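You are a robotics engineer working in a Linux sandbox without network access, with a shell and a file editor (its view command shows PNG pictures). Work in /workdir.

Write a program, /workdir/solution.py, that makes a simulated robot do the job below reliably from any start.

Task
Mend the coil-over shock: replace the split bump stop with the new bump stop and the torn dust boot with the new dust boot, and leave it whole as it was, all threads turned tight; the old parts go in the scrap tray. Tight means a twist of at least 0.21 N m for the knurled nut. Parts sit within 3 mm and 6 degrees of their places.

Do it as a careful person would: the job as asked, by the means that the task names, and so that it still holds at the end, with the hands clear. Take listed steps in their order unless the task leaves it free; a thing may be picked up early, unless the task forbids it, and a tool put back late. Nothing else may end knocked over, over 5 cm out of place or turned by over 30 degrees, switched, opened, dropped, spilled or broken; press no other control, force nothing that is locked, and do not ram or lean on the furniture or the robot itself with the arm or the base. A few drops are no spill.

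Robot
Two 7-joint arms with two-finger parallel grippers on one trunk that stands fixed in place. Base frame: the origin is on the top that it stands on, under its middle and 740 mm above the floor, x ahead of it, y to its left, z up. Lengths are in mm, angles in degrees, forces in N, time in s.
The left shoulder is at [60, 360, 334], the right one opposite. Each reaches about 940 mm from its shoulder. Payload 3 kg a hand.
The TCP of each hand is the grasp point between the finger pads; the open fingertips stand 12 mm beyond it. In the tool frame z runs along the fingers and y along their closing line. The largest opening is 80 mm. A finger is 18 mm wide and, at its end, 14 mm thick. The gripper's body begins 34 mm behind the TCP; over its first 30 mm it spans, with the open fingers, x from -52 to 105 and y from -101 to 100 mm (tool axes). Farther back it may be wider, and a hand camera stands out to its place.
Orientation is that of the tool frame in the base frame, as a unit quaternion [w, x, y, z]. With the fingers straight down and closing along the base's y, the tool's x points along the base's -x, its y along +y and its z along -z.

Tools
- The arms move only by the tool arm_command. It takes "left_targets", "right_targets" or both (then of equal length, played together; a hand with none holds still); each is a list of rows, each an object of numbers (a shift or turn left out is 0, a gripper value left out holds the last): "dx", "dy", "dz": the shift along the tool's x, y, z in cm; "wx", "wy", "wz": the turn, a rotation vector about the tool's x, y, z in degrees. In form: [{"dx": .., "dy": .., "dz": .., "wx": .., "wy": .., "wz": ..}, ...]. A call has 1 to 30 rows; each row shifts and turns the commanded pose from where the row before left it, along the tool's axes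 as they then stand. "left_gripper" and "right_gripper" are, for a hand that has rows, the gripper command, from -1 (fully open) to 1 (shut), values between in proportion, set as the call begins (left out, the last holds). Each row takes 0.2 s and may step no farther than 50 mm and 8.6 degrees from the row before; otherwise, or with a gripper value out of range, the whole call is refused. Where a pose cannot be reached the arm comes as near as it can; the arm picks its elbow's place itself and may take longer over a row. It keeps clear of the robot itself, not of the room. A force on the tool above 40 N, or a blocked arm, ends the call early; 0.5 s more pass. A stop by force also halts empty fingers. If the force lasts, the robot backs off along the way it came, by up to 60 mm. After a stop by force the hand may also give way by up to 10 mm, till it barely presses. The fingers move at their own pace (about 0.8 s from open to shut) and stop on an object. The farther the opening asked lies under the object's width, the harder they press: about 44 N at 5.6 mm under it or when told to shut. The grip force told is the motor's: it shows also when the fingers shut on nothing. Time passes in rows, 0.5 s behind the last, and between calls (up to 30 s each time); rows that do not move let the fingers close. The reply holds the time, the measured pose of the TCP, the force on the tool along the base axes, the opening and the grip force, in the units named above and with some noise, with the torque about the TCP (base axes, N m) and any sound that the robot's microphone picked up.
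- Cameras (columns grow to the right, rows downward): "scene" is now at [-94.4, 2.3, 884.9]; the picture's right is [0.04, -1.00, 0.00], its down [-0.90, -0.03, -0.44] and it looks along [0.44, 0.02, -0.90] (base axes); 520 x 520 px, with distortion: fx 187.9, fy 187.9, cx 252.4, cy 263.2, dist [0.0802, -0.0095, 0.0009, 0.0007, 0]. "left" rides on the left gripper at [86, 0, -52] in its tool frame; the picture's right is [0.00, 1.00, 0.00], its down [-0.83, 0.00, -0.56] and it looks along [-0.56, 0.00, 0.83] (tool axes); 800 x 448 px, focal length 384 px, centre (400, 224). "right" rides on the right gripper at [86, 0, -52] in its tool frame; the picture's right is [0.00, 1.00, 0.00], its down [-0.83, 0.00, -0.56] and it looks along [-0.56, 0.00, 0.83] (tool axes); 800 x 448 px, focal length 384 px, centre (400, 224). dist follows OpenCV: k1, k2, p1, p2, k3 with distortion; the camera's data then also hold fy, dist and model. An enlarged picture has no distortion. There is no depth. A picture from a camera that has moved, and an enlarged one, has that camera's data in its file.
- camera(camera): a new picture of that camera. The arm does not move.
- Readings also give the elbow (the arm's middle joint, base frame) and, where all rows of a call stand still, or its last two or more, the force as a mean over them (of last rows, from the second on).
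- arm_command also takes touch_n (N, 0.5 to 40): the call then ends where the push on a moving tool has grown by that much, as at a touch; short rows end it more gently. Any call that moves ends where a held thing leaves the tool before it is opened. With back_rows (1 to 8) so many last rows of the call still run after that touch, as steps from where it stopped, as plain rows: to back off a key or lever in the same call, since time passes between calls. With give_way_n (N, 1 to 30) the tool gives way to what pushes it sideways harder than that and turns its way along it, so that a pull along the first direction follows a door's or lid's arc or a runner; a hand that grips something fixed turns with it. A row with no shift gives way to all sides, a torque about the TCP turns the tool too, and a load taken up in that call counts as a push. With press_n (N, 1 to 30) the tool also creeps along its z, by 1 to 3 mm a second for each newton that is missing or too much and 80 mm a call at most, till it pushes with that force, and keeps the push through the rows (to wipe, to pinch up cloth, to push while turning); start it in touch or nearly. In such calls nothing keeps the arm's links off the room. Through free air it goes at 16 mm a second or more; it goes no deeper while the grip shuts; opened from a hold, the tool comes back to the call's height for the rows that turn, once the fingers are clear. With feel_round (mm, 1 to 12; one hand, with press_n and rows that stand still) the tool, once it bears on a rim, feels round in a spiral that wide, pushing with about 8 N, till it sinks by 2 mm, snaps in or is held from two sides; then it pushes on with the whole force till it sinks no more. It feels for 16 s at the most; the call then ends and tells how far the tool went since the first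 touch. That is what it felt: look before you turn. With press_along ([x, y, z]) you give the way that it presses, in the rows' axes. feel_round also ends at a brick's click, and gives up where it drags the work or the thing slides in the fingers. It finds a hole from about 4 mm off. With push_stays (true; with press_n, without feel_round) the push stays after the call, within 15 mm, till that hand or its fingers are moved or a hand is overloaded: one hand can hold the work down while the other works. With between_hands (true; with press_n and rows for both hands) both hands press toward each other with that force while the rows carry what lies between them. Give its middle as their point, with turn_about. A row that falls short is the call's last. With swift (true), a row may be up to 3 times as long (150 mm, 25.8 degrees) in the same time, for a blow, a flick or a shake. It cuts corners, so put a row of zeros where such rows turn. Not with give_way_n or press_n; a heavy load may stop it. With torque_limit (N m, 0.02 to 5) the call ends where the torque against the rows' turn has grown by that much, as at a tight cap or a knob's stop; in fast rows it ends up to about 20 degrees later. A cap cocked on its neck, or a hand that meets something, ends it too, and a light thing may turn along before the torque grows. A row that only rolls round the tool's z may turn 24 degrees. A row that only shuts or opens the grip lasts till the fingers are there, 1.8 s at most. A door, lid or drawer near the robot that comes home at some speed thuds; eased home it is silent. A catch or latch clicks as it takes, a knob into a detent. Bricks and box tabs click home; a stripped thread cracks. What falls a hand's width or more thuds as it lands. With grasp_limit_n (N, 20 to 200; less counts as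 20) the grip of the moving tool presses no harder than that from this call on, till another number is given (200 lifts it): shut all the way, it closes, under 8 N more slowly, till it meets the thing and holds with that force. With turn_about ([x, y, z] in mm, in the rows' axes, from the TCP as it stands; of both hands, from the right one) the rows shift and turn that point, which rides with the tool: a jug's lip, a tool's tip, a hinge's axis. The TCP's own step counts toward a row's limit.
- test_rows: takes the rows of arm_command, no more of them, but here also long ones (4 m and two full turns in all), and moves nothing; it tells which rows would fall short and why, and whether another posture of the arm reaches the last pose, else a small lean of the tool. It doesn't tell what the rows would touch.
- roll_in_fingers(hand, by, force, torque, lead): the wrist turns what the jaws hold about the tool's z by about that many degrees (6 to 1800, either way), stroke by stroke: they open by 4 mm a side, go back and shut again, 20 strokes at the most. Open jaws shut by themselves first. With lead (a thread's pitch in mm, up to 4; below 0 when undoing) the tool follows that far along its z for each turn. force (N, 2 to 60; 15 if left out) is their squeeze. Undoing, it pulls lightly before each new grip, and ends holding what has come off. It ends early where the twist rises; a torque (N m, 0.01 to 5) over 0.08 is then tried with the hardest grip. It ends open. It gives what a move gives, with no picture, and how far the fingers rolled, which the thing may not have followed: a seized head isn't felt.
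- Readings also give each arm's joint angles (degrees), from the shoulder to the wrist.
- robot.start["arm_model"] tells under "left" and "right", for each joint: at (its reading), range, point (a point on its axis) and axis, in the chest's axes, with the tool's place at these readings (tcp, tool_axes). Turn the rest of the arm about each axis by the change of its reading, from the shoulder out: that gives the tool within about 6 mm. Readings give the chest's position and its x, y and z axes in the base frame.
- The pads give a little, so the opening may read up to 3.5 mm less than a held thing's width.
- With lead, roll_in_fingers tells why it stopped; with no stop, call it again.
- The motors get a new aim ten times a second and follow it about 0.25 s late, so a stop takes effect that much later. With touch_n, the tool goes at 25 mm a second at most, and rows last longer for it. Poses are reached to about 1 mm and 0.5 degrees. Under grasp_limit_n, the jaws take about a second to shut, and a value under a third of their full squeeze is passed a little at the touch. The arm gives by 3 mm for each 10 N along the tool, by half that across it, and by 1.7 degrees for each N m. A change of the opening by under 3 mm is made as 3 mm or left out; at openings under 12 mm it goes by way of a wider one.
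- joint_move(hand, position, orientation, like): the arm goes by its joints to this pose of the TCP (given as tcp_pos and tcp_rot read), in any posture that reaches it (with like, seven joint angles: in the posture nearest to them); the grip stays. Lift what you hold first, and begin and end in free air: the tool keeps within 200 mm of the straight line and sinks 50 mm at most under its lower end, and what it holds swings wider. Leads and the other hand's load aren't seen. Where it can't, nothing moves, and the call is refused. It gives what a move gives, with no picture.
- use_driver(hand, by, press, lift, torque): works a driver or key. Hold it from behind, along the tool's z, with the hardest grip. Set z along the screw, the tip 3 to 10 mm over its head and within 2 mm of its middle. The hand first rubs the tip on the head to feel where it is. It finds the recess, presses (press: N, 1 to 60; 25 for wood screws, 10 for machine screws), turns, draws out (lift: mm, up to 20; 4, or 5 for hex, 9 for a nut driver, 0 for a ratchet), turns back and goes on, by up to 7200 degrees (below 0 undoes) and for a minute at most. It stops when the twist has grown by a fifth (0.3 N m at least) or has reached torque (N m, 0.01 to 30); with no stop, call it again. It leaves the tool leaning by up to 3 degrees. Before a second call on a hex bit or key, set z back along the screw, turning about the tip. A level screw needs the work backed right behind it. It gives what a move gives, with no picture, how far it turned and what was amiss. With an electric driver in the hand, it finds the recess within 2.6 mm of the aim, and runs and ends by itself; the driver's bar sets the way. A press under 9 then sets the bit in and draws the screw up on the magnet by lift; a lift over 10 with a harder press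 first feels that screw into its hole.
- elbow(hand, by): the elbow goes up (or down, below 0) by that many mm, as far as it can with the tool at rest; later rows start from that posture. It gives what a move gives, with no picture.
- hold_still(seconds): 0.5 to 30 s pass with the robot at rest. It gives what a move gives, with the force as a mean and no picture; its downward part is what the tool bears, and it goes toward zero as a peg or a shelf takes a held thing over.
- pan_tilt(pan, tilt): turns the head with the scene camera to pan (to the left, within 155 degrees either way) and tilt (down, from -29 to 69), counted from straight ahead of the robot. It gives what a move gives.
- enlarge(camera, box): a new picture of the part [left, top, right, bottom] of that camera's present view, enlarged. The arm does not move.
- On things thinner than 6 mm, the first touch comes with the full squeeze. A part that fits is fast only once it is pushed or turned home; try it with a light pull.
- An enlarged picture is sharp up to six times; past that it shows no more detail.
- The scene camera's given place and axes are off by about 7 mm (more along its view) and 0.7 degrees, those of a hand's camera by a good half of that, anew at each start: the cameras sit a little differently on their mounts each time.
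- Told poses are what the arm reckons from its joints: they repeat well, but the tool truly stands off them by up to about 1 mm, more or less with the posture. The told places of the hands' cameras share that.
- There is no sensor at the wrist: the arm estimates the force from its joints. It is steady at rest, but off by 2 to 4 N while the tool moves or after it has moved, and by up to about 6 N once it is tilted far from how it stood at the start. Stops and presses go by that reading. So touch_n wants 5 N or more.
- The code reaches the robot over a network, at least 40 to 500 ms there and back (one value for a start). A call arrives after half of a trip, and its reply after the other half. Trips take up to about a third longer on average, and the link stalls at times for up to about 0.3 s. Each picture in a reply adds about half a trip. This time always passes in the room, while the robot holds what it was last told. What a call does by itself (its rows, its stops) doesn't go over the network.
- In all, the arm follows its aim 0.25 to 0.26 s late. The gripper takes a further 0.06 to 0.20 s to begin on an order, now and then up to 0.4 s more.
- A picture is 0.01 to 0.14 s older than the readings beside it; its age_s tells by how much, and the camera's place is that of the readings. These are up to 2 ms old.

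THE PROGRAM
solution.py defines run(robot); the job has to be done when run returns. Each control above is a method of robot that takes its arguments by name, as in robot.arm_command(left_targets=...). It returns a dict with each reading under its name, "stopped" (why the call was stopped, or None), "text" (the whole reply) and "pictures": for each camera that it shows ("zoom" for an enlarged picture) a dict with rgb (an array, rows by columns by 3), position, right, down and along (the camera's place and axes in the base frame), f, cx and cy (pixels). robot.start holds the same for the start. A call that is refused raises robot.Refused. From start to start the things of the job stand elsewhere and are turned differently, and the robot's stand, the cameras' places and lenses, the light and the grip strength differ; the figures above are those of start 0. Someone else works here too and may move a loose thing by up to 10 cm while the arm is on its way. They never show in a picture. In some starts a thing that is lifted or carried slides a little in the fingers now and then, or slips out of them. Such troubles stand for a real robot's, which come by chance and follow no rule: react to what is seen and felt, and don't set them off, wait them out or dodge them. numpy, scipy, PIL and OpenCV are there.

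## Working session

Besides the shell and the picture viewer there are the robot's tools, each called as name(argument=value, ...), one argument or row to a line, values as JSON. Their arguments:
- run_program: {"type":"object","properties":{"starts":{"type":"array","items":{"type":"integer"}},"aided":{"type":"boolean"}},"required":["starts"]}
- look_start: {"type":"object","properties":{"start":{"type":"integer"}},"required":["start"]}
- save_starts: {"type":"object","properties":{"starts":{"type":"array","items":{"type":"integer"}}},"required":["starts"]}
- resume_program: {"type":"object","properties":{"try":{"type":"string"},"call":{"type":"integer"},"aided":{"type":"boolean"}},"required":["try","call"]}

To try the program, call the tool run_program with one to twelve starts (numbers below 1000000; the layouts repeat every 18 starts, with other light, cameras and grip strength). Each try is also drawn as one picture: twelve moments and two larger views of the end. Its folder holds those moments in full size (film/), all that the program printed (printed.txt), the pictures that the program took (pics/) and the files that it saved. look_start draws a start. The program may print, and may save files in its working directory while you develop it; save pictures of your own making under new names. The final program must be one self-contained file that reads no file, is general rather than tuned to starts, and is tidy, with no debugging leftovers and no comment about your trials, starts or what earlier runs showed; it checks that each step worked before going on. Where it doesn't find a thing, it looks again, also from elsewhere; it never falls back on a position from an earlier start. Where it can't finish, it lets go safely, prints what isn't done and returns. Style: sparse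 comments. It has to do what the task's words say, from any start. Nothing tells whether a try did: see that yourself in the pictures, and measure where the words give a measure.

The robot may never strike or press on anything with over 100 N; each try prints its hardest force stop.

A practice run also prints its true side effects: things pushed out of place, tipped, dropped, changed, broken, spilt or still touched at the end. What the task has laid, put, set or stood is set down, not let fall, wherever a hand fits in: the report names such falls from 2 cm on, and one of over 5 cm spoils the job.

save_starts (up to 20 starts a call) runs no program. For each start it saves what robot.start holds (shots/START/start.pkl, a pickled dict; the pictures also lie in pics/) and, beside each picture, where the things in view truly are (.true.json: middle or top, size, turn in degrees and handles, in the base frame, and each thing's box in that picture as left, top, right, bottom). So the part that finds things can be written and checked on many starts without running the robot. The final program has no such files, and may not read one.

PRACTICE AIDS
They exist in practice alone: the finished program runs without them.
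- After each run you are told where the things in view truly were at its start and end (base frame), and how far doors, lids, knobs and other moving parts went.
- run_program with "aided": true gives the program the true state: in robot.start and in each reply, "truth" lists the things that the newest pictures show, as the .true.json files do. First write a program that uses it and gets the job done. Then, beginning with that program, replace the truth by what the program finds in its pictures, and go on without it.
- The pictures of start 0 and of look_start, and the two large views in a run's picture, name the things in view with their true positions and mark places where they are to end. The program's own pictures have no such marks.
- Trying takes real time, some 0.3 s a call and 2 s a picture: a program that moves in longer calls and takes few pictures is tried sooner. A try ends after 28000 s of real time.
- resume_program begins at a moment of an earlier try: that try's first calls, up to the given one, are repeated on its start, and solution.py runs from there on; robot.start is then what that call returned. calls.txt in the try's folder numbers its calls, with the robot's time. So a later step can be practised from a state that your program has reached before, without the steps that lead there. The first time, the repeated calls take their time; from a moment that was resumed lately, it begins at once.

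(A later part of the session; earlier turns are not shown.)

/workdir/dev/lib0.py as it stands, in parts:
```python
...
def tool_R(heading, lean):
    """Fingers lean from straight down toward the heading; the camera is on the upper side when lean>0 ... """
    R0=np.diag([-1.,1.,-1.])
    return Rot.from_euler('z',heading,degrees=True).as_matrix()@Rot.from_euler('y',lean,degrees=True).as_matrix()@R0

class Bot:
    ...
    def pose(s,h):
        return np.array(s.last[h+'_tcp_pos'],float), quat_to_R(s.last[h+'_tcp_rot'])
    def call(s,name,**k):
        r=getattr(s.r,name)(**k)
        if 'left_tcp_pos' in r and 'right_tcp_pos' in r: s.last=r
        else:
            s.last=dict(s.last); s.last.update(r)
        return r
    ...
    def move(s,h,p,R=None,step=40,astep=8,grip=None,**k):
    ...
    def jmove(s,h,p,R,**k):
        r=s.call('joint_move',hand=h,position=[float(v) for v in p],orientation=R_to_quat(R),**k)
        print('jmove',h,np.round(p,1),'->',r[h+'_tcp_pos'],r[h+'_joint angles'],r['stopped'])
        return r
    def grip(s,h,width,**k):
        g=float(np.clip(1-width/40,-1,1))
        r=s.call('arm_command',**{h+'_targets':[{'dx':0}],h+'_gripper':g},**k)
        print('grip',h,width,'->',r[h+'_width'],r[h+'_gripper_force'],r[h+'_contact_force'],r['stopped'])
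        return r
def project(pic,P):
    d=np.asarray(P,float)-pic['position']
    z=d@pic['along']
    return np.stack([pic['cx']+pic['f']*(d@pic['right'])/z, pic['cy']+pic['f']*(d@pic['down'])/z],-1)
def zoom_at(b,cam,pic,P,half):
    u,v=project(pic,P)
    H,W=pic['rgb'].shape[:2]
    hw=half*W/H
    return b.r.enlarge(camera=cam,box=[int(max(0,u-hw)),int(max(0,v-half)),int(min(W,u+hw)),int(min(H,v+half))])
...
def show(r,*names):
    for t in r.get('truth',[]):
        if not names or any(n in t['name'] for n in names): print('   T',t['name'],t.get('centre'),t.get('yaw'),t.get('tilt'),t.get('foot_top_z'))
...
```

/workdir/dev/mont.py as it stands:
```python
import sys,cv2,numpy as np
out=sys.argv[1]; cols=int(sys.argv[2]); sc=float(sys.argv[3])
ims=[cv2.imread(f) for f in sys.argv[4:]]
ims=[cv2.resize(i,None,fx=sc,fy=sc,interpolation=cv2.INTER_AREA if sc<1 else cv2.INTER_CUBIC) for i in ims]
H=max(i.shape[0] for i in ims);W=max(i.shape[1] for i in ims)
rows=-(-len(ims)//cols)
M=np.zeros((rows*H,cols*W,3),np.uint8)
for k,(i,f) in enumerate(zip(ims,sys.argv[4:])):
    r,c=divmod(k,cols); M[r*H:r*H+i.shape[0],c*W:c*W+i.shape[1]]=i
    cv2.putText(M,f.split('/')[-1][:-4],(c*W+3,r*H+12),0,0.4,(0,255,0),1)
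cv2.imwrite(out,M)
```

View /tmp/m.png

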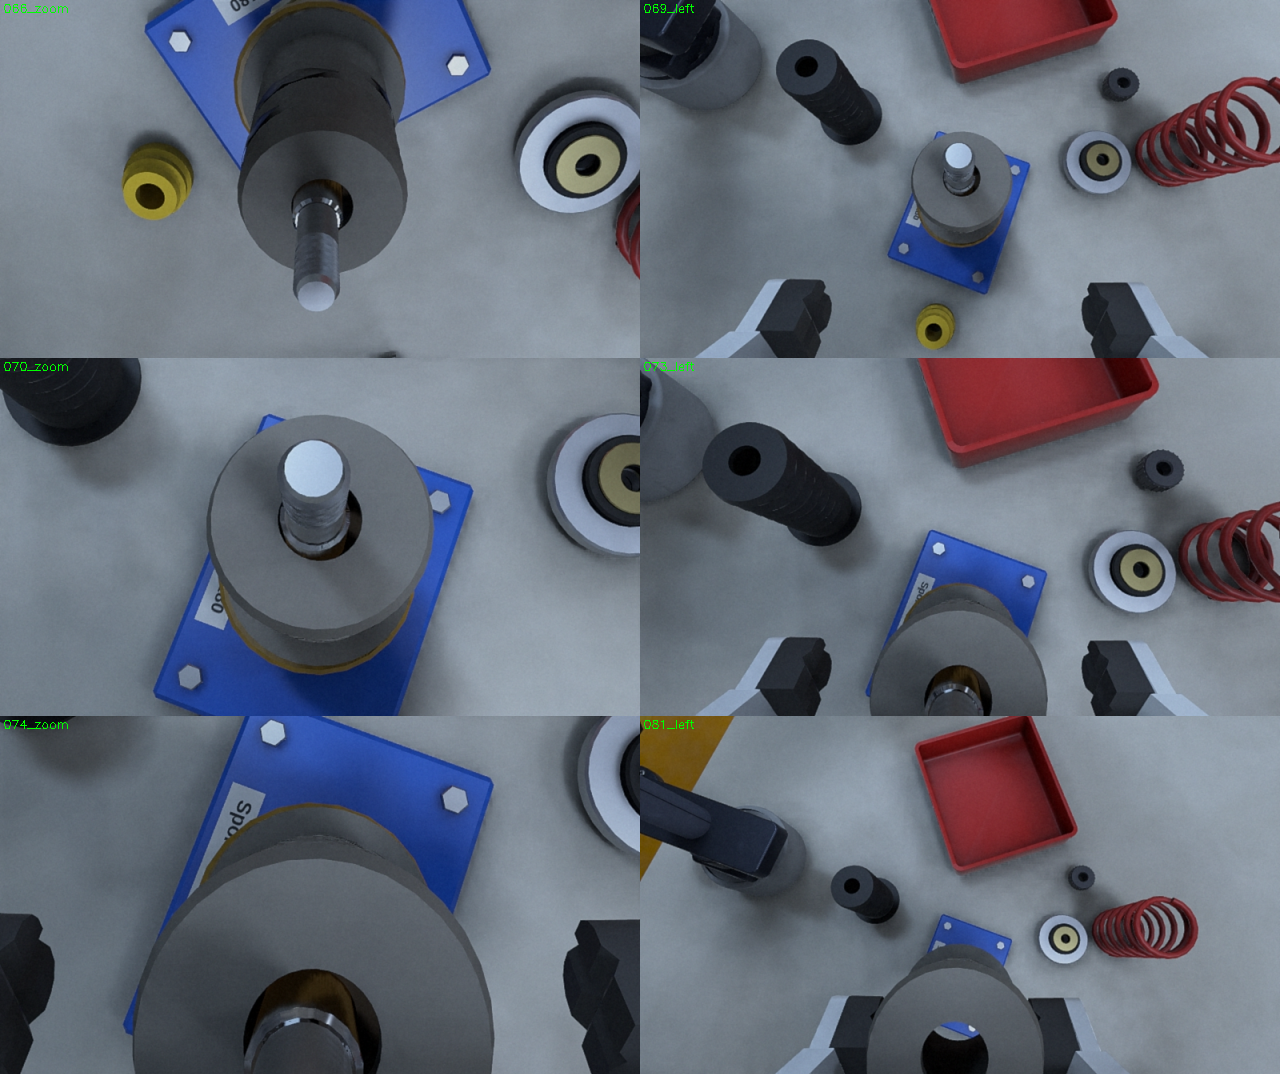

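```bash
cd /workdir; cat > /tmp/t2.py <<'E'
import sys,json,pickle; sys.path.insert(0,'/workdir/dev')
from lib0 import *
d=pickle.load(open('/workdir/shots/0/start.pkl','rb'))
P=np.array([280,0,560.]); v=P-d['pictures']['scene']['position']; v/=np.linalg.norm(v); z=np.array([0,-1.,0])
outs=[]
for x,f,ax in ((np.cross(v,z),'002_zoom',0),(-v,'007_zoom',1)):
    x=x-z*(x@z); x/=np.linalg.norm(x)
    if x[2]<0: x=-x
    R=np.c_[x,np.cross(z,x),z]
    pic={k:np.array(w) for k,w in json.load(open(f'runs/005_start0/pics/{f}.json')).items()}
    im=cv2.imread(f'runs/005_start0/pics/{f}.png'); s=1.7
    im=cv2.resize(im,None,fx=s,fy=s,interpolation=cv2.INTER_CUBIC)
    for a in range(-120,121,20):
        for c in range(-200,21,20):
            t=np.zeros(3); t[ax]=a; t[2]=c
            u=project(pic,P+R@t)*s
            cv2.circle(im,tuple(int(k) for k in u),2,(0,0,255) if a and c else (0,255,0),-1)
    outs.append(im[:,:750])
cv2.imwrite('/tmp/m.png',np.hstack(outs))
E
python3 /tmp/t2.py
cat > dev/e1.py <<'E'
def run(robot):
    t0=time.time()
    b=Bot(robot)
    S=np.array([280,-50,0.])
    def look(h,P,half=60):
        pic=robot.camera(camera=h)['pictures'][h]
        z=zoom_at(b,h,pic,P,half)
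    h='left'
    R=tool_R(-52,45); z=R[:,2]
    T=np.array([242,172,0.])+Rot.from_euler('z',-52,degrees=True).apply([-40,0,0])
    b.move(h,T+[0,0,285],R); r=b.move(h,T+[0,0,90],R); print(r['left_joint angles'])
    r=b.move(h,T+[0,0,70],R,step=5,touch_n=6); show(r,'torn')
    b.grip(h,80); r=b.move(h,T+[0,0,260],R); show(r,'torn')
    R=tool_R(-70,42); z=R[:,2]
    r=b.move(h,S+[0,0,260],R)
    r=b.move(h,S+[0,0,129]-z*90,R)
    look(h,S+[0,0,140],60)
    r=b.move(h,S+[0,0,129],R,step=15,touch_n=8)
    look(h,S+[0,0,130],110)
    r=b.grip(h,0,grasp_limit_n=20); show(r,'split')
    for zz in (132,140,160,225):
        r=b.move(h,S+[0,0,zz],R,step=10); show(r,'split')
        if r['stopped']: return
    look(h,S+[0,0,225],110)
    print('real',time.time()-t0,'sim',r['t'])
E
cat dev/lib0.py dev/e1.py > solution.py
```

```text
(no output)
```

View /tmp/m.png

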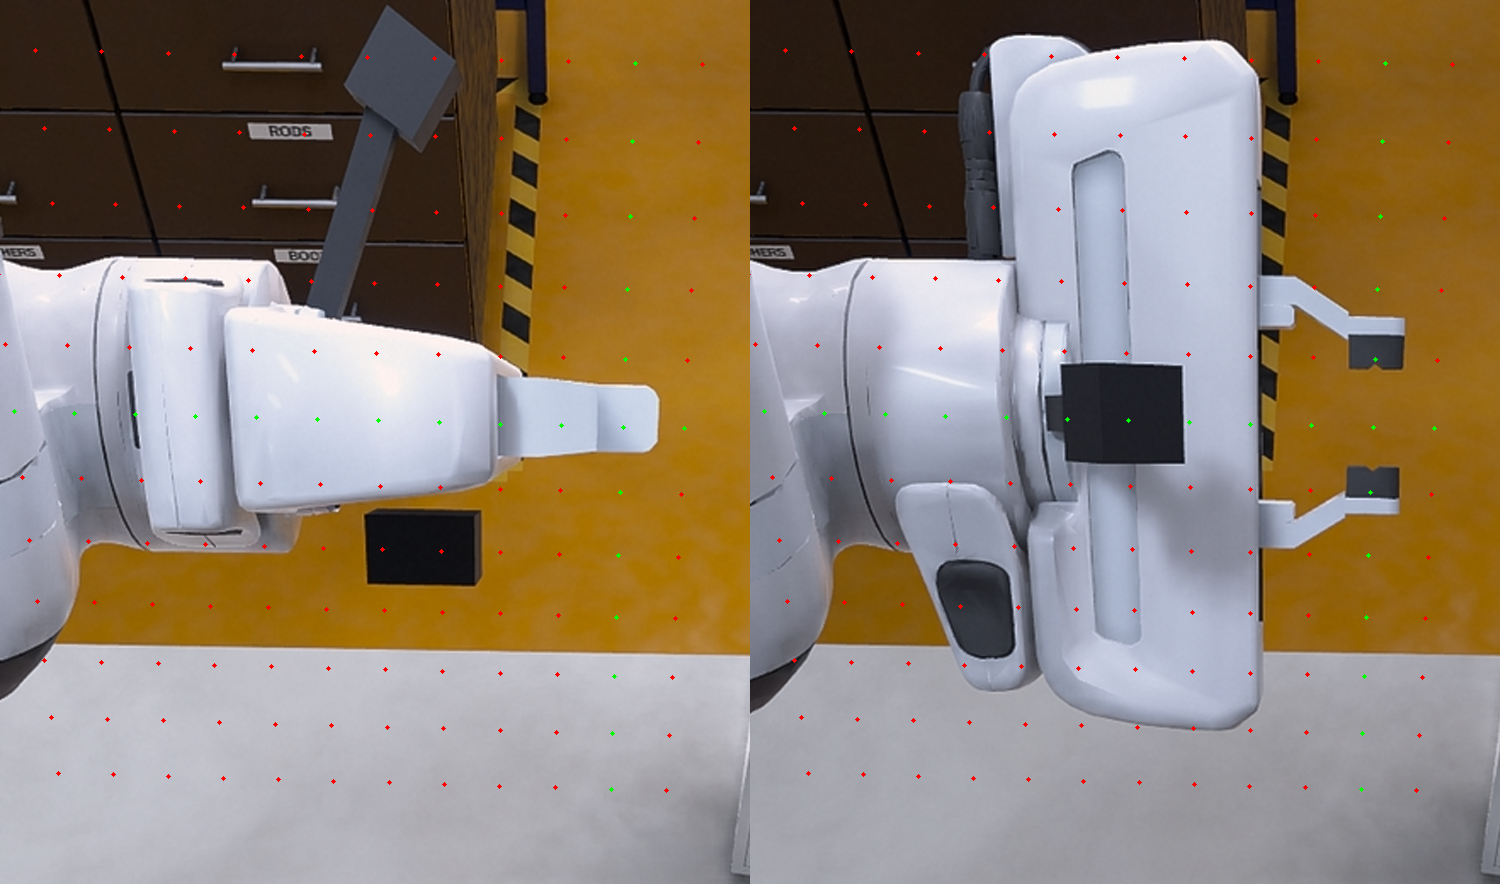

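resume_program(
  try="010_start0",
  call=68,
  aided=true,
)

```text
start 0: the program ran to its end; ended at 305 s after 19 calls; force stops 0; side effects: w strut stop old is still touched; picture: runs/011_start0/film.png
truly, at the start (base frame, mm): new bump stop middle [294.0, -146.0, 13.0], turned 115.0 degrees; new dust boot middle [152.0, -3.0, 44.0], turned -106.0 degrees; coil spring middle [280.0, -50.0, 114.0], turned -90.0 degrees; spring top cap middle [280.0, -50.0, 169.0], turned -90.0 degrees; knurled nut middle [280.0, -50.0, 188.0], turned -90.0 degrees; torn dust boot middle [280.0, -50.0, 106.0], turned -90.0 degrees; w scrap top [242.0, 172.0, 4.0], turned -52.0 degrees; leaflet middle [517.0, -319.0, 133.0], turned -98.0 degrees
truly, at the end (base frame, mm): new bump stop middle [294.0, -146.0, 13.0], turned 115.0 degrees; new dust boot middle [152.0, -3.0, 44.0], turned -106.0 degrees; coil spring middle [439.0, 61.0, 49.0], turned -90.0 degrees; spring top cap middle [379.0, 31.0, 11.0], turned -89.0 degrees; knurled nut middle [379.0, 109.0, 8.0], turned -105.0 degrees; split bump stop middle [280.0, -51.0, 219.0], turned -85.0 degrees; torn dust boot middle [218.0, 205.0, 48.0], turned -70.0 degrees; w scrap top [242.0, 172.0, 4.0], turned -52.0 degrees; scrap tray middle [242.0, 172.0, 18.0], turned -52.0 degrees; leaflet middle [517.0, -319.0, 133.0], turned -98.0 degrees
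move left [217.4 203.5 285. ] -> [215.9 203.3 284.7] F [-1.8, -0.9, -0.1] w 43.3 
move left [217.4 203.5  90. ] -> [218.6 203.2  90.6] F [-0.6, 0.2, -1.1] w 43.3 
[19.9, 6.3, 26.3, 156.9, -6.9, 62.8, 1.2]
move left [217.4 203.5  70. ] -> [218.1 203.9  76.6] F [-0.6, -1.1, -0.6] w 43.3 stopped in row 5 (left hand): the force on the tool changed by as much as was asked; the c
   T torn dust boot [217.0, 205.0, 48.0] -70.0 0 [4.0, 91.0]
grip left 80 -> 79.9 0.0 [-0.7, -0.9, -0.9] None
move left [217.4 203.5 260. ] -> [216.3 203.4 260. ] F [-1.5, -0.1, -1.6] w 79.9 
   T torn dust boot [218.0, 205.0, 48.0] -70.0 0 [4.0, 91.0]
move left [280. -50. 260.] -> [282.2 -49.8 257.9] F [-1.8, 0.1, -1.2] w 79.9 
move left [ 300.6 -106.6  195.9] -> [ 299.1 -106.5  196.5] F [-2.6, 0.0, 0.3] w 79.9 
move left [280. -50. 129.] -> [281.5 -49.7 129. ] F [-1.5, -1.5, 0.3] w 79.9 
grip left 0 -> 30.5 21.6 [-4.6, -1.5, 0.9] None
   T split bump stop [281.0, -50.0, 125.0] -89.0 0 [112.0, 138.0]
move left [280. -50. 132.] -> [280.4 -50.1 132.6] F [-2.4, -1.9, -1.4] w 30.8 
   T split bump stop [280.0, -50.0, 129.0] -89.0 0 [116.0, 142.0]
move left [280. -50. 140.] -> [280.2 -49.7 139.3] F [-1.4, -1.4, -1.6] w 30.8 
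   T split bump stop [280.0, -49.0, 136.0] -89.0 0 [123.0, 149.0]
move left [280. -50. 160.] -> [280.2 -49.5 160.2] F [-2.5, -0.3, -2.1] w 30.7 
   T split bump stop [280.0, -50.0, 154.0] -86.0 1 [141.0, 168.0]
move left [280. -50. 225.] -> [279.9 -50.1 225.1] F [-2.4, -0.3, -2.1] w 30.7 
   T split bump stop [280.0, -50.0, 219.0] -85.0 1 [206.0, 233.0]
real 35.16078329086304 sim 304.4
```

```bash
cd /workdir; ls runs/011_start0/pics | grep png | tr '\n' ' '; tail -3 runs/011_start0/calls.txt; python3 dev/mont.py /tmp/m.png 2 0.8 $(ls runs/011_start0/pics/*.png | sed -n '1p;2p;4p;5p')
```

```text
091_left.png 092_zoom.png 094_left.png 095_zoom.png 102_left.png 103_zoom.png 85 304.4 s arm_command
86 304.6 s camera
87 304.8 s enlarge
```

View /tmp/m.png

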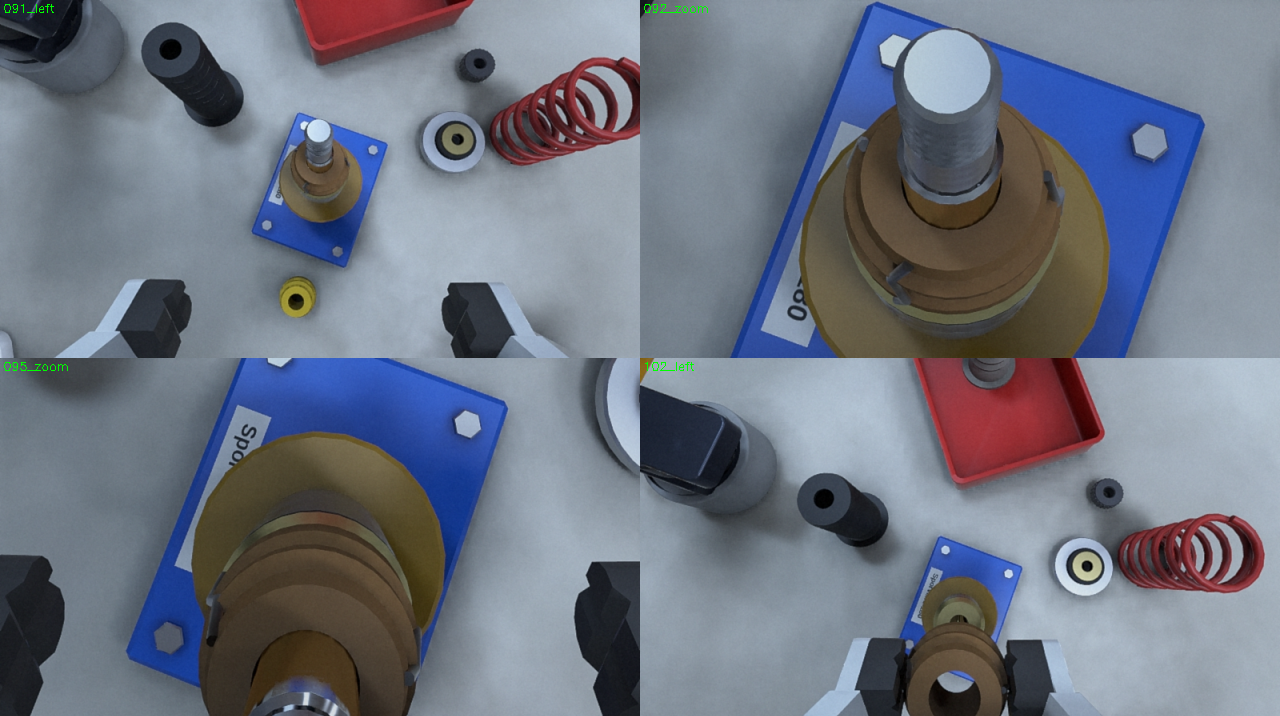

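```bash
cd /workdir; cat > dev/e1.py <<'E'
def run(robot):
    t0=time.time()
    b=Bot(robot)
    S=np.array([280,-50,0.]); Z=np.array([0,0,1.])
    def look(h,P,half=60):
        pic=robot.camera(camera=h)['pictures'][h]
        if half: z=zoom_at(b,h,pic,P,half)
    def fine(h,p,R):
        for i in range(2):
            r=b.move(h,p,R)
            if np.linalg.norm(b.pose(h)[0]-p)<0.5: break
        return r
    h='left'
    R=tool_R(-52,32)
    T=np.array([242,172,0.])+Rot.from_euler('z',-52,degrees=True).apply([20,0,0])
    b.move(h,T+Z*225,R); r=b.move(h,T+Z*45,R)
    r=b.move(h,T+Z*18,R,step=5,touch_n=6); show(r,'split')
    b.grip(h,50); r=b.move(h,T+Z*240,R); show(r,'split','torn','tray')
    # new stop
    R=tool_R(-90,42); z=R[:,2]; N=np.array([294,-146,0.])
    b.move(h,N+Z*240,R); b.move(h,N+Z*60,R); look(h,N+Z*20,60)
    r=b.move(h,N+Z*19,R,step=10,touch_n=8); fine(h,N+Z*19,R)
    r=b.grip(h,0,grasp_limit_n=20); show(r,'new bump')
    r=b.move(h,N+Z*225,R); show(r,'new bump')
    b.move(h,S+Z*225,R); r=fine(h,S+Z*215,R); show(r,'new bump'); look(h,S+Z*215,100)
    r=b.move(h,S+Z*126,R,step=10,touch_n=8); show(r,'new bump')
    if r['left_tcp_pos'][2]>135: return
    b.grip(h,60); r=b.move(h,S+Z*131-z*100,R); show(r,'new bump'); look(h,S+Z*140,80)
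    r=b.move(h,[330,-100,330],R,grip=-1)
    r=b.move(h,[420,330,420],tool_R(0,0))
    # new boot
    h='right'; N=np.array([152,-3,0.]); R=tool_R(75,42); z=R[:,2]
    b.move(h,[300,-50,400],tool_R(40,20)); r=b.move(h,N+Z*300-z*40,R); print(r['right_joint angles'])
    r=b.move(h,N+Z*130,R); look(h,N+Z*80,80)
    r=b.move(h,N+Z*73,R,step=10,touch_n=8); r=fine(h,N+Z*73,R); print(r['right_joint angles'])
    r=b.grip(h,0,grasp_limit_n=20); show(r,'new dust')
    r=b.move(h,N+Z*280,R); show(r,'new dust')
    b.move(h,S+Z*280,R); r=fine(h,S+Z*270,R); show(r,'new dust'); look(h,S+Z*270,100)
    r=b.move(h,S+Z*130,R,step=10,touch_n=8); show(r,'new dust')
    if r['right_tcp_pos'][2]>140: return
    b.grip(h,80); r=b.move(h,S+Z*135-z*100,R); show(r,'new dust'); look(h,S+Z*140,80)
    b.move(h,[300,0,400],tool_R(40,20)); b.move(h,[450,-380,450],tool_R(0,0))
    print('real',time.time()-t0,'sim',b.last['t'])
E
cat dev/lib0.py dev/e1.py > solution.py
```

```text
(no output)
```

resume_program(
  try="011_start0",
  call=85,
  aided=true,
)

```text
start 0: the program ran to its end; ended at 333 s after 20 calls; force stops 0; side effects: w strut stop is still touched; picture: runs/012_start0/film.png
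truly, at the start (base frame, mm): new bump stop middle [294.0, -146.0, 13.0], turned 115.0 degrees; new dust boot middle [152.0, -3.0, 44.0], turned -106.0 degrees; coil spring middle [280.0, -50.0, 114.0], turned -90.0 degrees; spring top cap middle [280.0, -50.0, 169.0], turned -90.0 degrees; knurled nut middle [280.0, -50.0, 188.0], turned -90.0 degrees; torn dust boot middle [280.0, -50.0, 106.0], turned -90.0 degrees; w scrap top [242.0, 172.0, 4.0], turned -52.0 degrees; leaflet middle [517.0, -319.0, 133.0], turned -98.0 degrees
truly, at the end (base frame, mm): new bump stop middle [280.0, -51.0, 168.0], turned 115.0 degrees; new dust boot middle [152.0, -3.0, 44.0], turned -106.0 degrees; coil spring middle [439.0, 61.0, 49.0], turned -90.0 degrees; spring top cap middle [379.0, 31.0, 11.0], turned -89.0 degrees; knurled nut middle [379.0, 109.0, 8.0], turned -105.0 degrees; split bump stop middle [256.0, 155.0, 17.0], turned -69.0 degrees; torn dust boot middle [218.0, 205.0, 48.0], turned -70.0 degrees; w scrap top [242.0, 172.0, 4.0], turned -52.0 degrees; scrap tray middle [242.0, 172.0, 18.0], turned -52.0 degrees; leaflet middle [517.0, -319.0, 133.0], turned -98.0 degrees
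move left [254.3 156.2 225. ] -> [253.9 156.2 225.2] F [-0.5, -1.4, -1.5] w 30.8 
move left [254.3 156.2  45. ] -> [253.8 156.1  44.9] F [-1.3, 0.3, 0.5] w 30.8 
move left [254.3 156.2  18. ] -> [254.6 155.6  22.6] F [-0.6, -0.6, 0.3] w 30.7 stopped in row 6 (left hand): the force on the tool changed by as much as was asked; the c
   T split bump stop [255.0, 156.0, 19.0] -70.0 7 [4.0, 34.0]
grip left 50 -> 49.7 0.0 [-0.6, -0.7, 0.4] None
move left [254.3 156.2 240. ] -> [253.9 156.1 240.7] F [-0.4, -0.4, -2.4] w 49.7 
   T split bump stop [256.0, 155.0, 17.0] -69.0 0 [4.0, 30.0]
   T torn dust boot [218.0, 205.0, 48.0] -70.0 0 [4.0, 91.0]
   T scrap tray [242.0, 172.0, 18.0] -52.0 0 [0.0, 35.0]
move left [ 294. -146.  240.] -> [ 293.  -146.   238.1] F [-2.5, 0.2, -0.5] w 49.7 
move left [ 294. -146.   60.] -> [ 294.8 -146.6   60.5] F [-2.1, -0.5, 0.2] w 49.7 
move left [ 294. -146.   19.] -> [ 294.2 -146.    19. ] F [-1.7, -0.4, 0.7] w 49.7 
move left [ 294. -146.   19.] -> [ 294.5 -145.9   19.1] F [-1.4, -1.3, 0.8] w 49.7 
move left [ 294. -146.   19.] -> [ 293.1 -145.9   19.7] F [-2.0, 0.1, -1.1] w 49.7 
grip left 0 -> 27.3 17.1 [-2.6, -0.3, -1.0] None
   T new bump stop [294.0, -146.0, 13.0] 115.0 0 [0.0, 26.0]
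move left [ 294. -146.  225.] -> [ 293.2 -145.2  224.7] F [-1.9, -1.1, -2.5] w 27.3 
   T new bump stop [294.0, -146.0, 219.0] 115.0 0 [206.0, 232.0]
move left [280. -50. 225.] -> [279.4 -50.1 225.4] F [-2.5, -2.1, -2.1] w 27.3 
move left [280. -50. 215.] -> [280.2 -50.1 214.4] F [-2.3, -0.4, 0.3] w 27.3 
move left [280. -50. 215.] -> [280.2 -50.  215.8] F [-2.0, -0.6, -0.2] w 27.3 
   T new bump stop [280.0, -50.0, 210.0] 115.0 0 [197.0, 223.0]
move left [280. -50. 126.] -> [280.  -50.5 172.8] F [-2.5, -0.2, -0.7] w 30.4 stopped in row 5 (left hand): the force on the tool changed by as much as was asked; the c
   T new bump stop [280.0, -51.0, 167.0] 115.0 3 [153.0, 181.0]
```

```bash
cd /workdir; ls runs/012_start0/pics | grep png | tr '\n' ' '; head -c 2300 runs/012_start0/printed.txt; tail -1 runs/012_start0/calls.txt
```

```text
111_left.png 112_zoom.png 122_left.png 123_zoom.png move left [254.3 156.2 225. ] -> [253.9 156.2 225.2] F [-0.5, -1.4, -1.5] w 30.8 
move left [254.3 156.2  45. ] -> [253.8 156.1  44.9] F [-1.3, 0.3, 0.5] w 30.8 
move left [254.3 156.2  18. ] -> [254.6 155.6  22.6] F [-0.6, -0.6, 0.3] w 30.7 stopped in row 6 (left hand): the force on the tool changed by as much as was asked; the c
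   T split bump stop [255.0, 156.0, 19.0] -70.0 7 [4.0, 34.0]
grip left 50 -> 49.7 0.0 [-0.6, -0.7, 0.4] None
move left [254.3 156.2 240. ] -> [253.9 156.1 240.7] F [-0.4, -0.4, -2.4] w 49.7 
   T split bump stop [256.0, 155.0, 17.0] -69.0 0 [4.0, 30.0]
   T torn dust boot [218.0, 205.0, 48.0] -70.0 0 [4.0, 91.0]
   T scrap tray [242.0, 172.0, 18.0] -52.0 0 [0.0, 35.0]
move left [ 294. -146.  240.] -> [ 293.  -146.   238.1] F [-2.5, 0.2, -0.5] w 49.7 
move left [ 294. -146.   60.] -> [ 294.8 -146.6   60.5] F [-2.1, -0.5, 0.2] w 49.7 
move left [ 294. -146.   19.] -> [ 294.2 -146.    19. ] F [-1.7, -0.4, 0.7] w 49.7 
move left [ 294. -146.   19.] -> [ 294.5 -145.9   19.1] F [-1.4, -1.3, 0.8] w 49.7 
move left [ 294. -146.   19.] -> [ 293.1 -145.9   19.7] F [-2.0, 0.1, -1.1] w 49.7 
grip left 0 -> 27.3 17.1 [-2.6, -0.3, -1.0] None
   T new bump stop [294.0, -146.0, 13.0] 115.0 0 [0.0, 26.0]
move left [ 294. -146.  225.] -> [ 293.2 -145.2  224.7] F [-1.9, -1.1, -2.5] w 27.3 
   T new bump stop [294.0, -146.0, 219.0] 115.0 0 [206.0, 232.0]
move left [280. -50. 225.] -> [279.4 -50.1 225.4] F [-2.5, -2.1, -2.1] w 27.3 
move left [280. -50. 215.] -> [280.2 -50.1 214.4] F [-2.3, -0.4, 0.3] w 27.3 
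move left [280. -50. 215.] -> [280.2 -50.  215.8] F [-2.0, -0.6, -0.2] w 27.3 
   T new bump stop [280.0, -50.0, 210.0] 115.0 0 [197.0, 223.0]
move left [280. -50. 126.] -> [280.  -50.5 172.8] F [-2.5, -0.2, -0.7] w 30.4 stopped in row 5 (left hand): the force on the tool changed by as much as was asked; the c
   T new bump stop [280.0, -51.0, 167.0] 115.0 3 [153.0, 181.0]
105 332.9 s arm_command
```

```bash
cd /workdir; python3 dev/mont.py /tmp/m.png 2 0.8 runs/012_start0/pics/*.png
cat > dev/e1.py <<'E'
def run(robot):
    b=Bot(robot); h='left'
    t0=time.time()
    R=tool_R(-60,42); p=np.array([280,-50,260.])
    b.move('right',[500,-400,450],tool_R(0,0))
    b.jmove(h,p,R)
    cmd=[p.copy(),R]
    def go(d,n=1,still=0,**k):
        d=np.array(d,float)
        rows=b.rows(h,cmd[0]+d,R,start=tuple(cmd),step=np.linalg.norm(d)/n+1e-6)+[{'dx':0}]*still
        cmd[0]=cmd[0]+d
        t=b.last['t']
        r=b.call('arm_command',left_targets=rows,**k)
        q,Rq=b.pose(h)
        print(d,n,still,'err',np.round(q-cmd[0],1),np.round(np.degrees(Rot.from_matrix(Rq@R.T).as_rotvec()),2),'F',r['left_contact_force'],'dt',round(r['t']-t,2))
    go([0,0,0]);go([0,0,0],still=5)
    go([0,0,60],2);go([0,0,0],still=3);go([0,0,-60],2);go([0,0,0],still=3)
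    go([50,0,0],2);go([-50,0,0],2);go([0,0,0],still=3)
    go([0,50,0],2,3);go([0,-50,0],2,3)
    for i in range(4): go([0.3,0,0])
    for i in range(4): go([-0.3,0,0])
    for i in range(3): go([0,0,-10],3)
    go([0,0,30],5,touch_n=8)
    print('real',time.time()-t0,'sim',b.last['t']); t0=time.time()
    R=tool_R(30,0)
    b.move(h,p,R)
    for k in ({},{'swift':True}):
        n=12 if not k else 4
        for sg in (1,-1):
            t=b.last['t']
            try:
                r=b.call('arm_command',left_targets=[{'wz':sg*288/n}]*n,**k)
                print('roll',k,round(r['t']-t,2),r['left_tcp_pos'],r['left_joint angles'],r['stopped'],r["left joints allow a turn about the tool's z of"])
            except robot.Refused as e: print(e)
    print('real',time.time()-t0,'sim',b.last['t']); t0=time.time()
    for i in range(3): robot.camera(camera='left')
    print('real',time.time()-t0); t0=time.time()
    for i in range(3): robot.enlarge(camera='left',box=[300,100,500,212])
    print('real',time.time()-t0); t0=time.time()
    r=robot.test_rows(left_targets=[{'dx':10},{'dx':200}]); print(r)
E
cat dev/lib0.py dev/e1.py > solution.py
```

```text
(no output)
```

View /tmp/m.png

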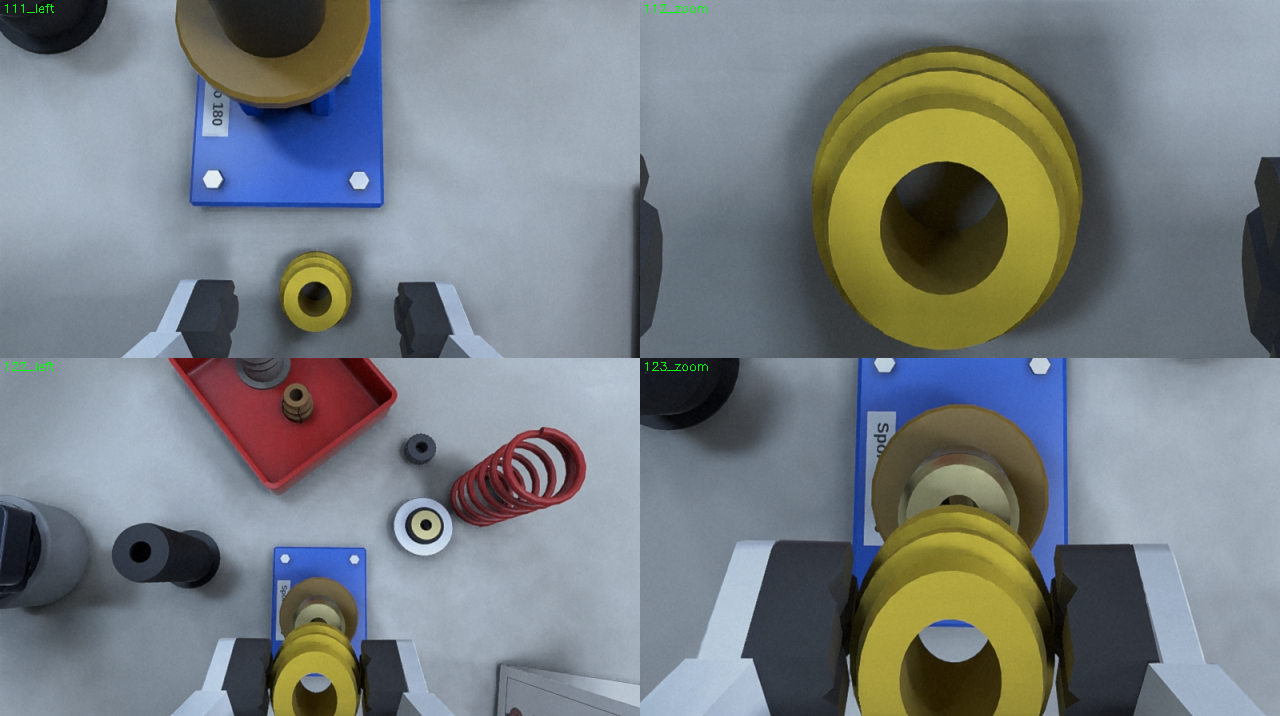

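run_program(
  starts=[0],
  aided=true,
)

```text
start 0: the program crashed; ended at 46 s after 37 calls; force stops 0; side effects: none; picture: runs/013_start0/film.png
truly, at the start (base frame, mm): new bump stop middle [294.0, -146.0, 13.0], turned 115.0 degrees; new dust boot middle [152.0, -3.0, 44.0], turned -106.0 degrees; coil spring middle [280.0, -50.0, 114.0], turned -90.0 degrees; spring top cap middle [280.0, -50.0, 169.0], turned -90.0 degrees; knurled nut middle [280.0, -50.0, 188.0], turned -90.0 degrees; torn dust boot middle [280.0, -50.0, 106.0], turned -90.0 degrees; w scrap top [242.0, 172.0, 4.0], turned -52.0 degrees; leaflet middle [517.0, -319.0, 133.0], turned -98.0 degrees
truly, at the end (base frame, mm): new bump stop middle [294.0, -146.0, 13.0], turned 115.0 degrees; new dust boot middle [152.0, -3.0, 44.0], turned -106.0 degrees; coil spring middle [280.0, -50.0, 114.0], turned -90.0 degrees; spring top cap middle [280.0, -50.0, 169.0], turned -90.0 degrees; knurled nut middle [280.0, -50.0, 188.0], turned -90.0 degrees; torn dust boot middle [280.0, -50.0, 106.0], turned -90.0 degrees; w scrap top [242.0, 172.0, 4.0], turned -52.0 degrees; scrap tray middle [242.0, 172.0, 18.0], turned -52.0 degrees; leaflet middle [517.0, -319.0, 133.0], turned -98.0 degrees
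.  -0.4 -0.3] [0.06 0.07 0.07] F [-2.7, 0.2, -1.0] dt 1.0
[-50.   0.   0.] 2 0 err [-0.5 -0.2  0.3] [ 0.04 -0.09 -0.03] F [-0.4, -0.2, -1.4] dt 1.1
[0. 0. 0.] 1 3 err [-0.2 -0.3  0.3] [0.04 0.04 0.12] F [-0.4, -0.2, -1.3] dt 1.5
[ 0. 50.  0.] 2 3 err [-0.1 -0.1 -0.4] [0.04 0.04 0.12] F [-1.7, -2.4, -0.9] dt 1.7
[  0. -50.   0.] 2 3 err [-0.1 -0.5 -0.1] [0.04 0.04 0.12] F [-0.9, 0.5, -1.8] dt 1.7
[0.3 0.  0. ] 1 0 err [-0.4 -0.5  0. ] [0.04 0.04 0.12] F [-1.0, 0.4, -1.8] dt 0.9
[0.3 0.  0. ] 1 0 err [ 0.3 -0.5 -0.2] [0.04 0.04 0.12] F [-1.4, 0.6, -1.5] dt 1.0
[0.3 0.  0. ] 1 0 err [-0.1 -0.5 -0.2] [0.04 0.04 0.12] F [-1.5, 0.7, -1.4] dt 0.9
[0.3 0.  0. ] 1 0 err [-0.4 -0.5 -0.2] [0.04 0.04 0.12] F [-1.4, 0.6, -1.4] dt 0.9
[-0.3  0.   0. ] 1 0 err [-0.1 -0.5 -0.2] [0.04 0.04 0.12] F [-1.3, 0.6, -1.5] dt 0.9
[-0.3  0.   0. ] 1 0 err [ 0.2 -0.5 -0.2] [0.04 0.04 0.12] F [-1.4, 0.6, -1.5] dt 0.8
[-0.3  0.   0. ] 1 0 err [-0.5 -0.4 -0.4] [0.04 0.04 0.12] F [-0.5, 0.0, -1.6] dt 0.9
[-0.3  0.   0. ] 1 0 err [-0.2 -0.4 -0.3] [0.04 0.04 0.12] F [-0.4, 0.1, -1.5] dt 0.9
[  0.   0. -10.] 3 0 err [-0.2 -0.1 -0.6] [0.04 0.04 0.12] F [-1.2, 0.3, 0.5] dt 1.3
[  0.   0. -10.] 3 0 err [ 0.  -0.5 -0.3] [0.04 0.04 0.12] F [0.0, -0.3, -0.6] dt 1.3
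[  0.   0. -10.] 3 0 err [-0.4  0.3 -0.7] [0.04 0.04 0.12] F [-1.7, 0.5, -0.1] dt 1.3
[ 0.  0. 30.] 5 0 err [-0.4  0.5  0.4] [0.04 0.04 0.12] F [-0.8, 0.3, -2.7] dt 1.9
real 26.72571849822998 sim 34.2
move left [280. -50. 260.] -> [280.  -49.9 260. ] F [0.4, -0.4, -0.5] w 79.9 
roll {} 3.1 [280.4, -50.3, 259.4] [52.8, -8.6, 8.9, 139.9, 1.8, 48.4, -198.3] None [10.0, -320.0]
roll {} 3.1 [280.7, -49.8, 259.8] [28.2, -10.1, 33.2, 139.8, 7.5, 49.0, 86.5] None [300.0, -30.0]
row 1 steps farther than a row can; nothing moved
row 1 steps farther than a row can; nothing moved
real 7.885788202285767 sim 43.7
real 2.1079001426696777
real 2.0230839252471924
Traceback (most recent call last):
  File "solution.py", line 111, in run
    r=robot.test_rows(left_targets=[{'dx':10},{'dx':200}]); print(r)
Refused: 200 is not a number from -150 to 150
```

```bash
cd /workdir; head -n 14 runs/013_start0/printed.txt | cut -c1-200
```

```text
move right [ 500 -400  450] -> [ 500.6 -399.1  450. ] F [0.3, 2.1, 1.0] w 79.9 
jmove left [280. -50. 260.] -> [281.2, -49.9, 259.7] [33.2, 19.5, 31.0, 105.9, -5.5, 99.3, 7.6] None
[0. 0. 0.] 1 0 err [ 0.4  0.1 -0.2] [-0.15  0.02  0.04] F [-2.0, 0.4, -0.9] dt 1.7
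[0. 0. 0.] 1 5 err [ 0.4  0.2 -0.3] [-0.15  0.02  0.04] F [-2.0, 0.4, -1.0] dt 2.0
[ 0.  0. 60.] 2 0 err [-0.2 -0.1  0.2] [-0.05 -0.04  0.01] F [-1.3, 0.0, -2.6] dt 1.1
[0. 0. 0.] 1 3 err [-0.2 -0.1 -0.3] [0.04 0.04 0.12] F [-1.5, 0.2, -2.1] dt 1.5
[  0.   0. -60.] 2 0 err [ 0.3  0.3 -0.4] [0.2  0.11 0.05] F [-2.0, -0.6, -1.0] dt 1.1
[0. 0. 0.] 1 3 err [0.4 0.3 0. ] [0.04 0.04 0.12] F [-2.0, -0.2, -1.8] dt 1.5
[50.  0.  0.] 2 0 err [ 0.  -0.4 -0.3] [0.06 0.07 0.07] F [-2.7, 0.2, -1.0] dt 1.0
[-50.   0.   0.] 2 0 err [-0.5 -0.2  0.3] [ 0.04 -0.09 -0.03] F [-0.4, -0.2, -1.4] dt 1.1
[0. 0. 0.] 1 3 err [-0.2 -0.3  0.3] [0.04 0.04 0.12] F [-0.4, -0.2, -1.3] dt 1.5
[ 0. 50.  0.] 2 3 err [-0.1 -0.1 -0.4] [0.04 0.04 0.12] F [-1.7, -2.4, -0.9] dt 1.7
[  0. -50.   0.] 2 3 err [-0.1 -0.5 -0.1] [0.04 0.04 0.12] F [-0.9, 0.5, -1.8] dt 1.7
[0.3 0.  0. ] 1 0 err [-0.4 -0.5  0. ] [0.04 0.04 0.12] F [-1.0, 0.4, -1.8] dt 0.9
```

```bash
cd /workdir; python3 - <<'E'
import pickle,numpy as np,cv2
np.set_printoptions(suppress=True,precision=2,linewidth=200)
ims=[]
for s in range(18):
    d=pickle.load(open(f'shots/{s}/start.pkl','rb')); P=d['pictures']
    print(s,P['scene']['position'],P['scene']['f'],P['scene']['rgb'].shape[0],d['head pan, tilt'],[ (P[h]['f'],P[h]['cx'],P[h].get('dist')) for h in('left','right')],np.round(d['left_tcp_pos']),np.round(d['right_tcp_pos']),d['arm_model']['left']['point'][0][:2],d['chest position'][2])
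    ims.append(P['scene']['rgb'][130:400,110:440,::-1])
M=np.vstack([np.hstack(ims[i*5:i*5+5]) for i in range(3)])
cv2.imwrite('/tmp/m.png',M)
E
```

```text
0 [-94.4   2.3 884.9] 187.9 520 [2.0, 63.9] [(384.0, 400.0, None), (384.0, 400.0, None)] [618. 280. 454.] [ 608. -182.  454.] [60.0, 360.0] 334.1
1 [-95.4  15.2 885.4] 191.5 520 [13.3, 63.4] [(384.0, 400.0, None), (384.0, 400.0, None)] [461. 315. 447.] [ 533. -166.  375.] [60.0, 360.0] 334.0
2 [-83.6  -6.3 895.8] 221.4 520 [-4.7, 55.1] [(384.0, 400.0, None), (384.0, 400.0, None)] [602. 203. 454.] [ 526. -394.  476.] [60.0, 360.0] 334.1
3 [-100.1    9.8  880.9] 216.7 520 [9.2, 67.5] [(384.0, 400.0, None), (384.0, 400.0, None)] [612. 303. 452.] [ 616. -249.  405.] [60.0, 360.0] 334.0
4 [-91.6   6.3 887.4] 244.0 520 [5.3, 61.7] [(384.0, 400.0, None), (384.0, 400.0, None)] [408. 323. 409.] [479. -74. 448.] [60.0, 360.0] 334.2
5 [-100.    -8.8  880.9] 193.0 520 [-8.4, 67.5] [(384.0, 400.0, None), (384.0, 400.0, None)] [517.  39. 382.] [ 538. -413.  471.] [60.0, 360.0] 334.0
6 [-85.3   2.6 893.6] 238.2 520 [2.0, 56.7] [(384.0, 400.0, None), (384.0, 400.0, None)] [537. 334. 378.] [ 524. -169.  420.] [60.0, 360.0] 333.8
7 [-79.7  16.1 902.4] 207.8 520 [11.4, 50.3] [(384.0, 400.0, None), (384.0, 400.0, None)] [588. 343. 439.] [ 480. -210.  385.] [60.0, 360.0] 334.1
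8 [-91.4   2.3 887.4] 194.2 520 [1.9, 61.7] [(384.0, 400.0, None), (384.0, 400.0, None)] [500. 204. 428.] [ 635. -280.  460.] [60.0, 360.0] 334.0
9 [-94.7  -3.1 884.6] 244.8 520 [-2.7, 64.1] [(384.0, 400.0, None), (384.0, 400.0, None)] [478.  80. 464.] [ 463. -314.  394.] [60.0, 360.0] 334.0
10 [-88.3  -6.9 890.8] 190.8 520 [-5.5, 59.0] [(384.0, 400.0, None), (384.0, 400.0, None)] [515. 218. 455.] [ 609. -340.  474.] [60.0, 360.0] 334.1
11 [-92.5   9.2 887. ] 222.1 520 [7.7, 62.0] [(384.0, 400.0, None), (384.0, 400.0, None)] [402. 423. 425.] [484.  25. 480.] [60.0, 360.0] 334.0
12 [-98.8  17.4 883.2] 193.6 520 [15.8, 65.4] [(384.0, 400.0, None), (384.0, 400.0, None)] [368. 514. 476.] [406.  59. 464.] [60.0, 360.0] 334.1
13 [-96.3  17.6 885.2] 236.3 520 [15.5, 63.6] [(384.0, 400.0, None), (384.0, 400.0, None)] [368. 383. 410.] [552. -31. 374.] [60.0, 360.0] 334.0
14 [-93.7  10.  886.1] 207.0 520 [8.6, 62.8] [(384.0, 400.0, None), (384.0, 400.0, None)] [423. 414. 382.] [406. -58. 463.] [60.0, 360.0] 334.0
15 [-100.1   19.9  882.8] 220.8 520 [18.4, 65.8] [(384.0, 400.0, None), (384.0, 400.0, None)] [518. 302. 467.] [ 582. -119.  376.] [60.0, 360.0] 334.0
16 [-96.5   3.7 883.2] 242.0 520 [3.3, 65.3] [(384.0, 400.0, None), (384.0, 400.0, None)] [482.  58. 418.] [ 480. -450.  388.] [60.0, 360.0] 334.1
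17 [-94.    8.2 885.7] 179.8 520 [7.1, 63.2] [(384.0, 400.0, None), (384.0, 400.0, None)] [588. 157. 462.] [ 513. -274.  372.] [60.0, 360.0] 334.0
```

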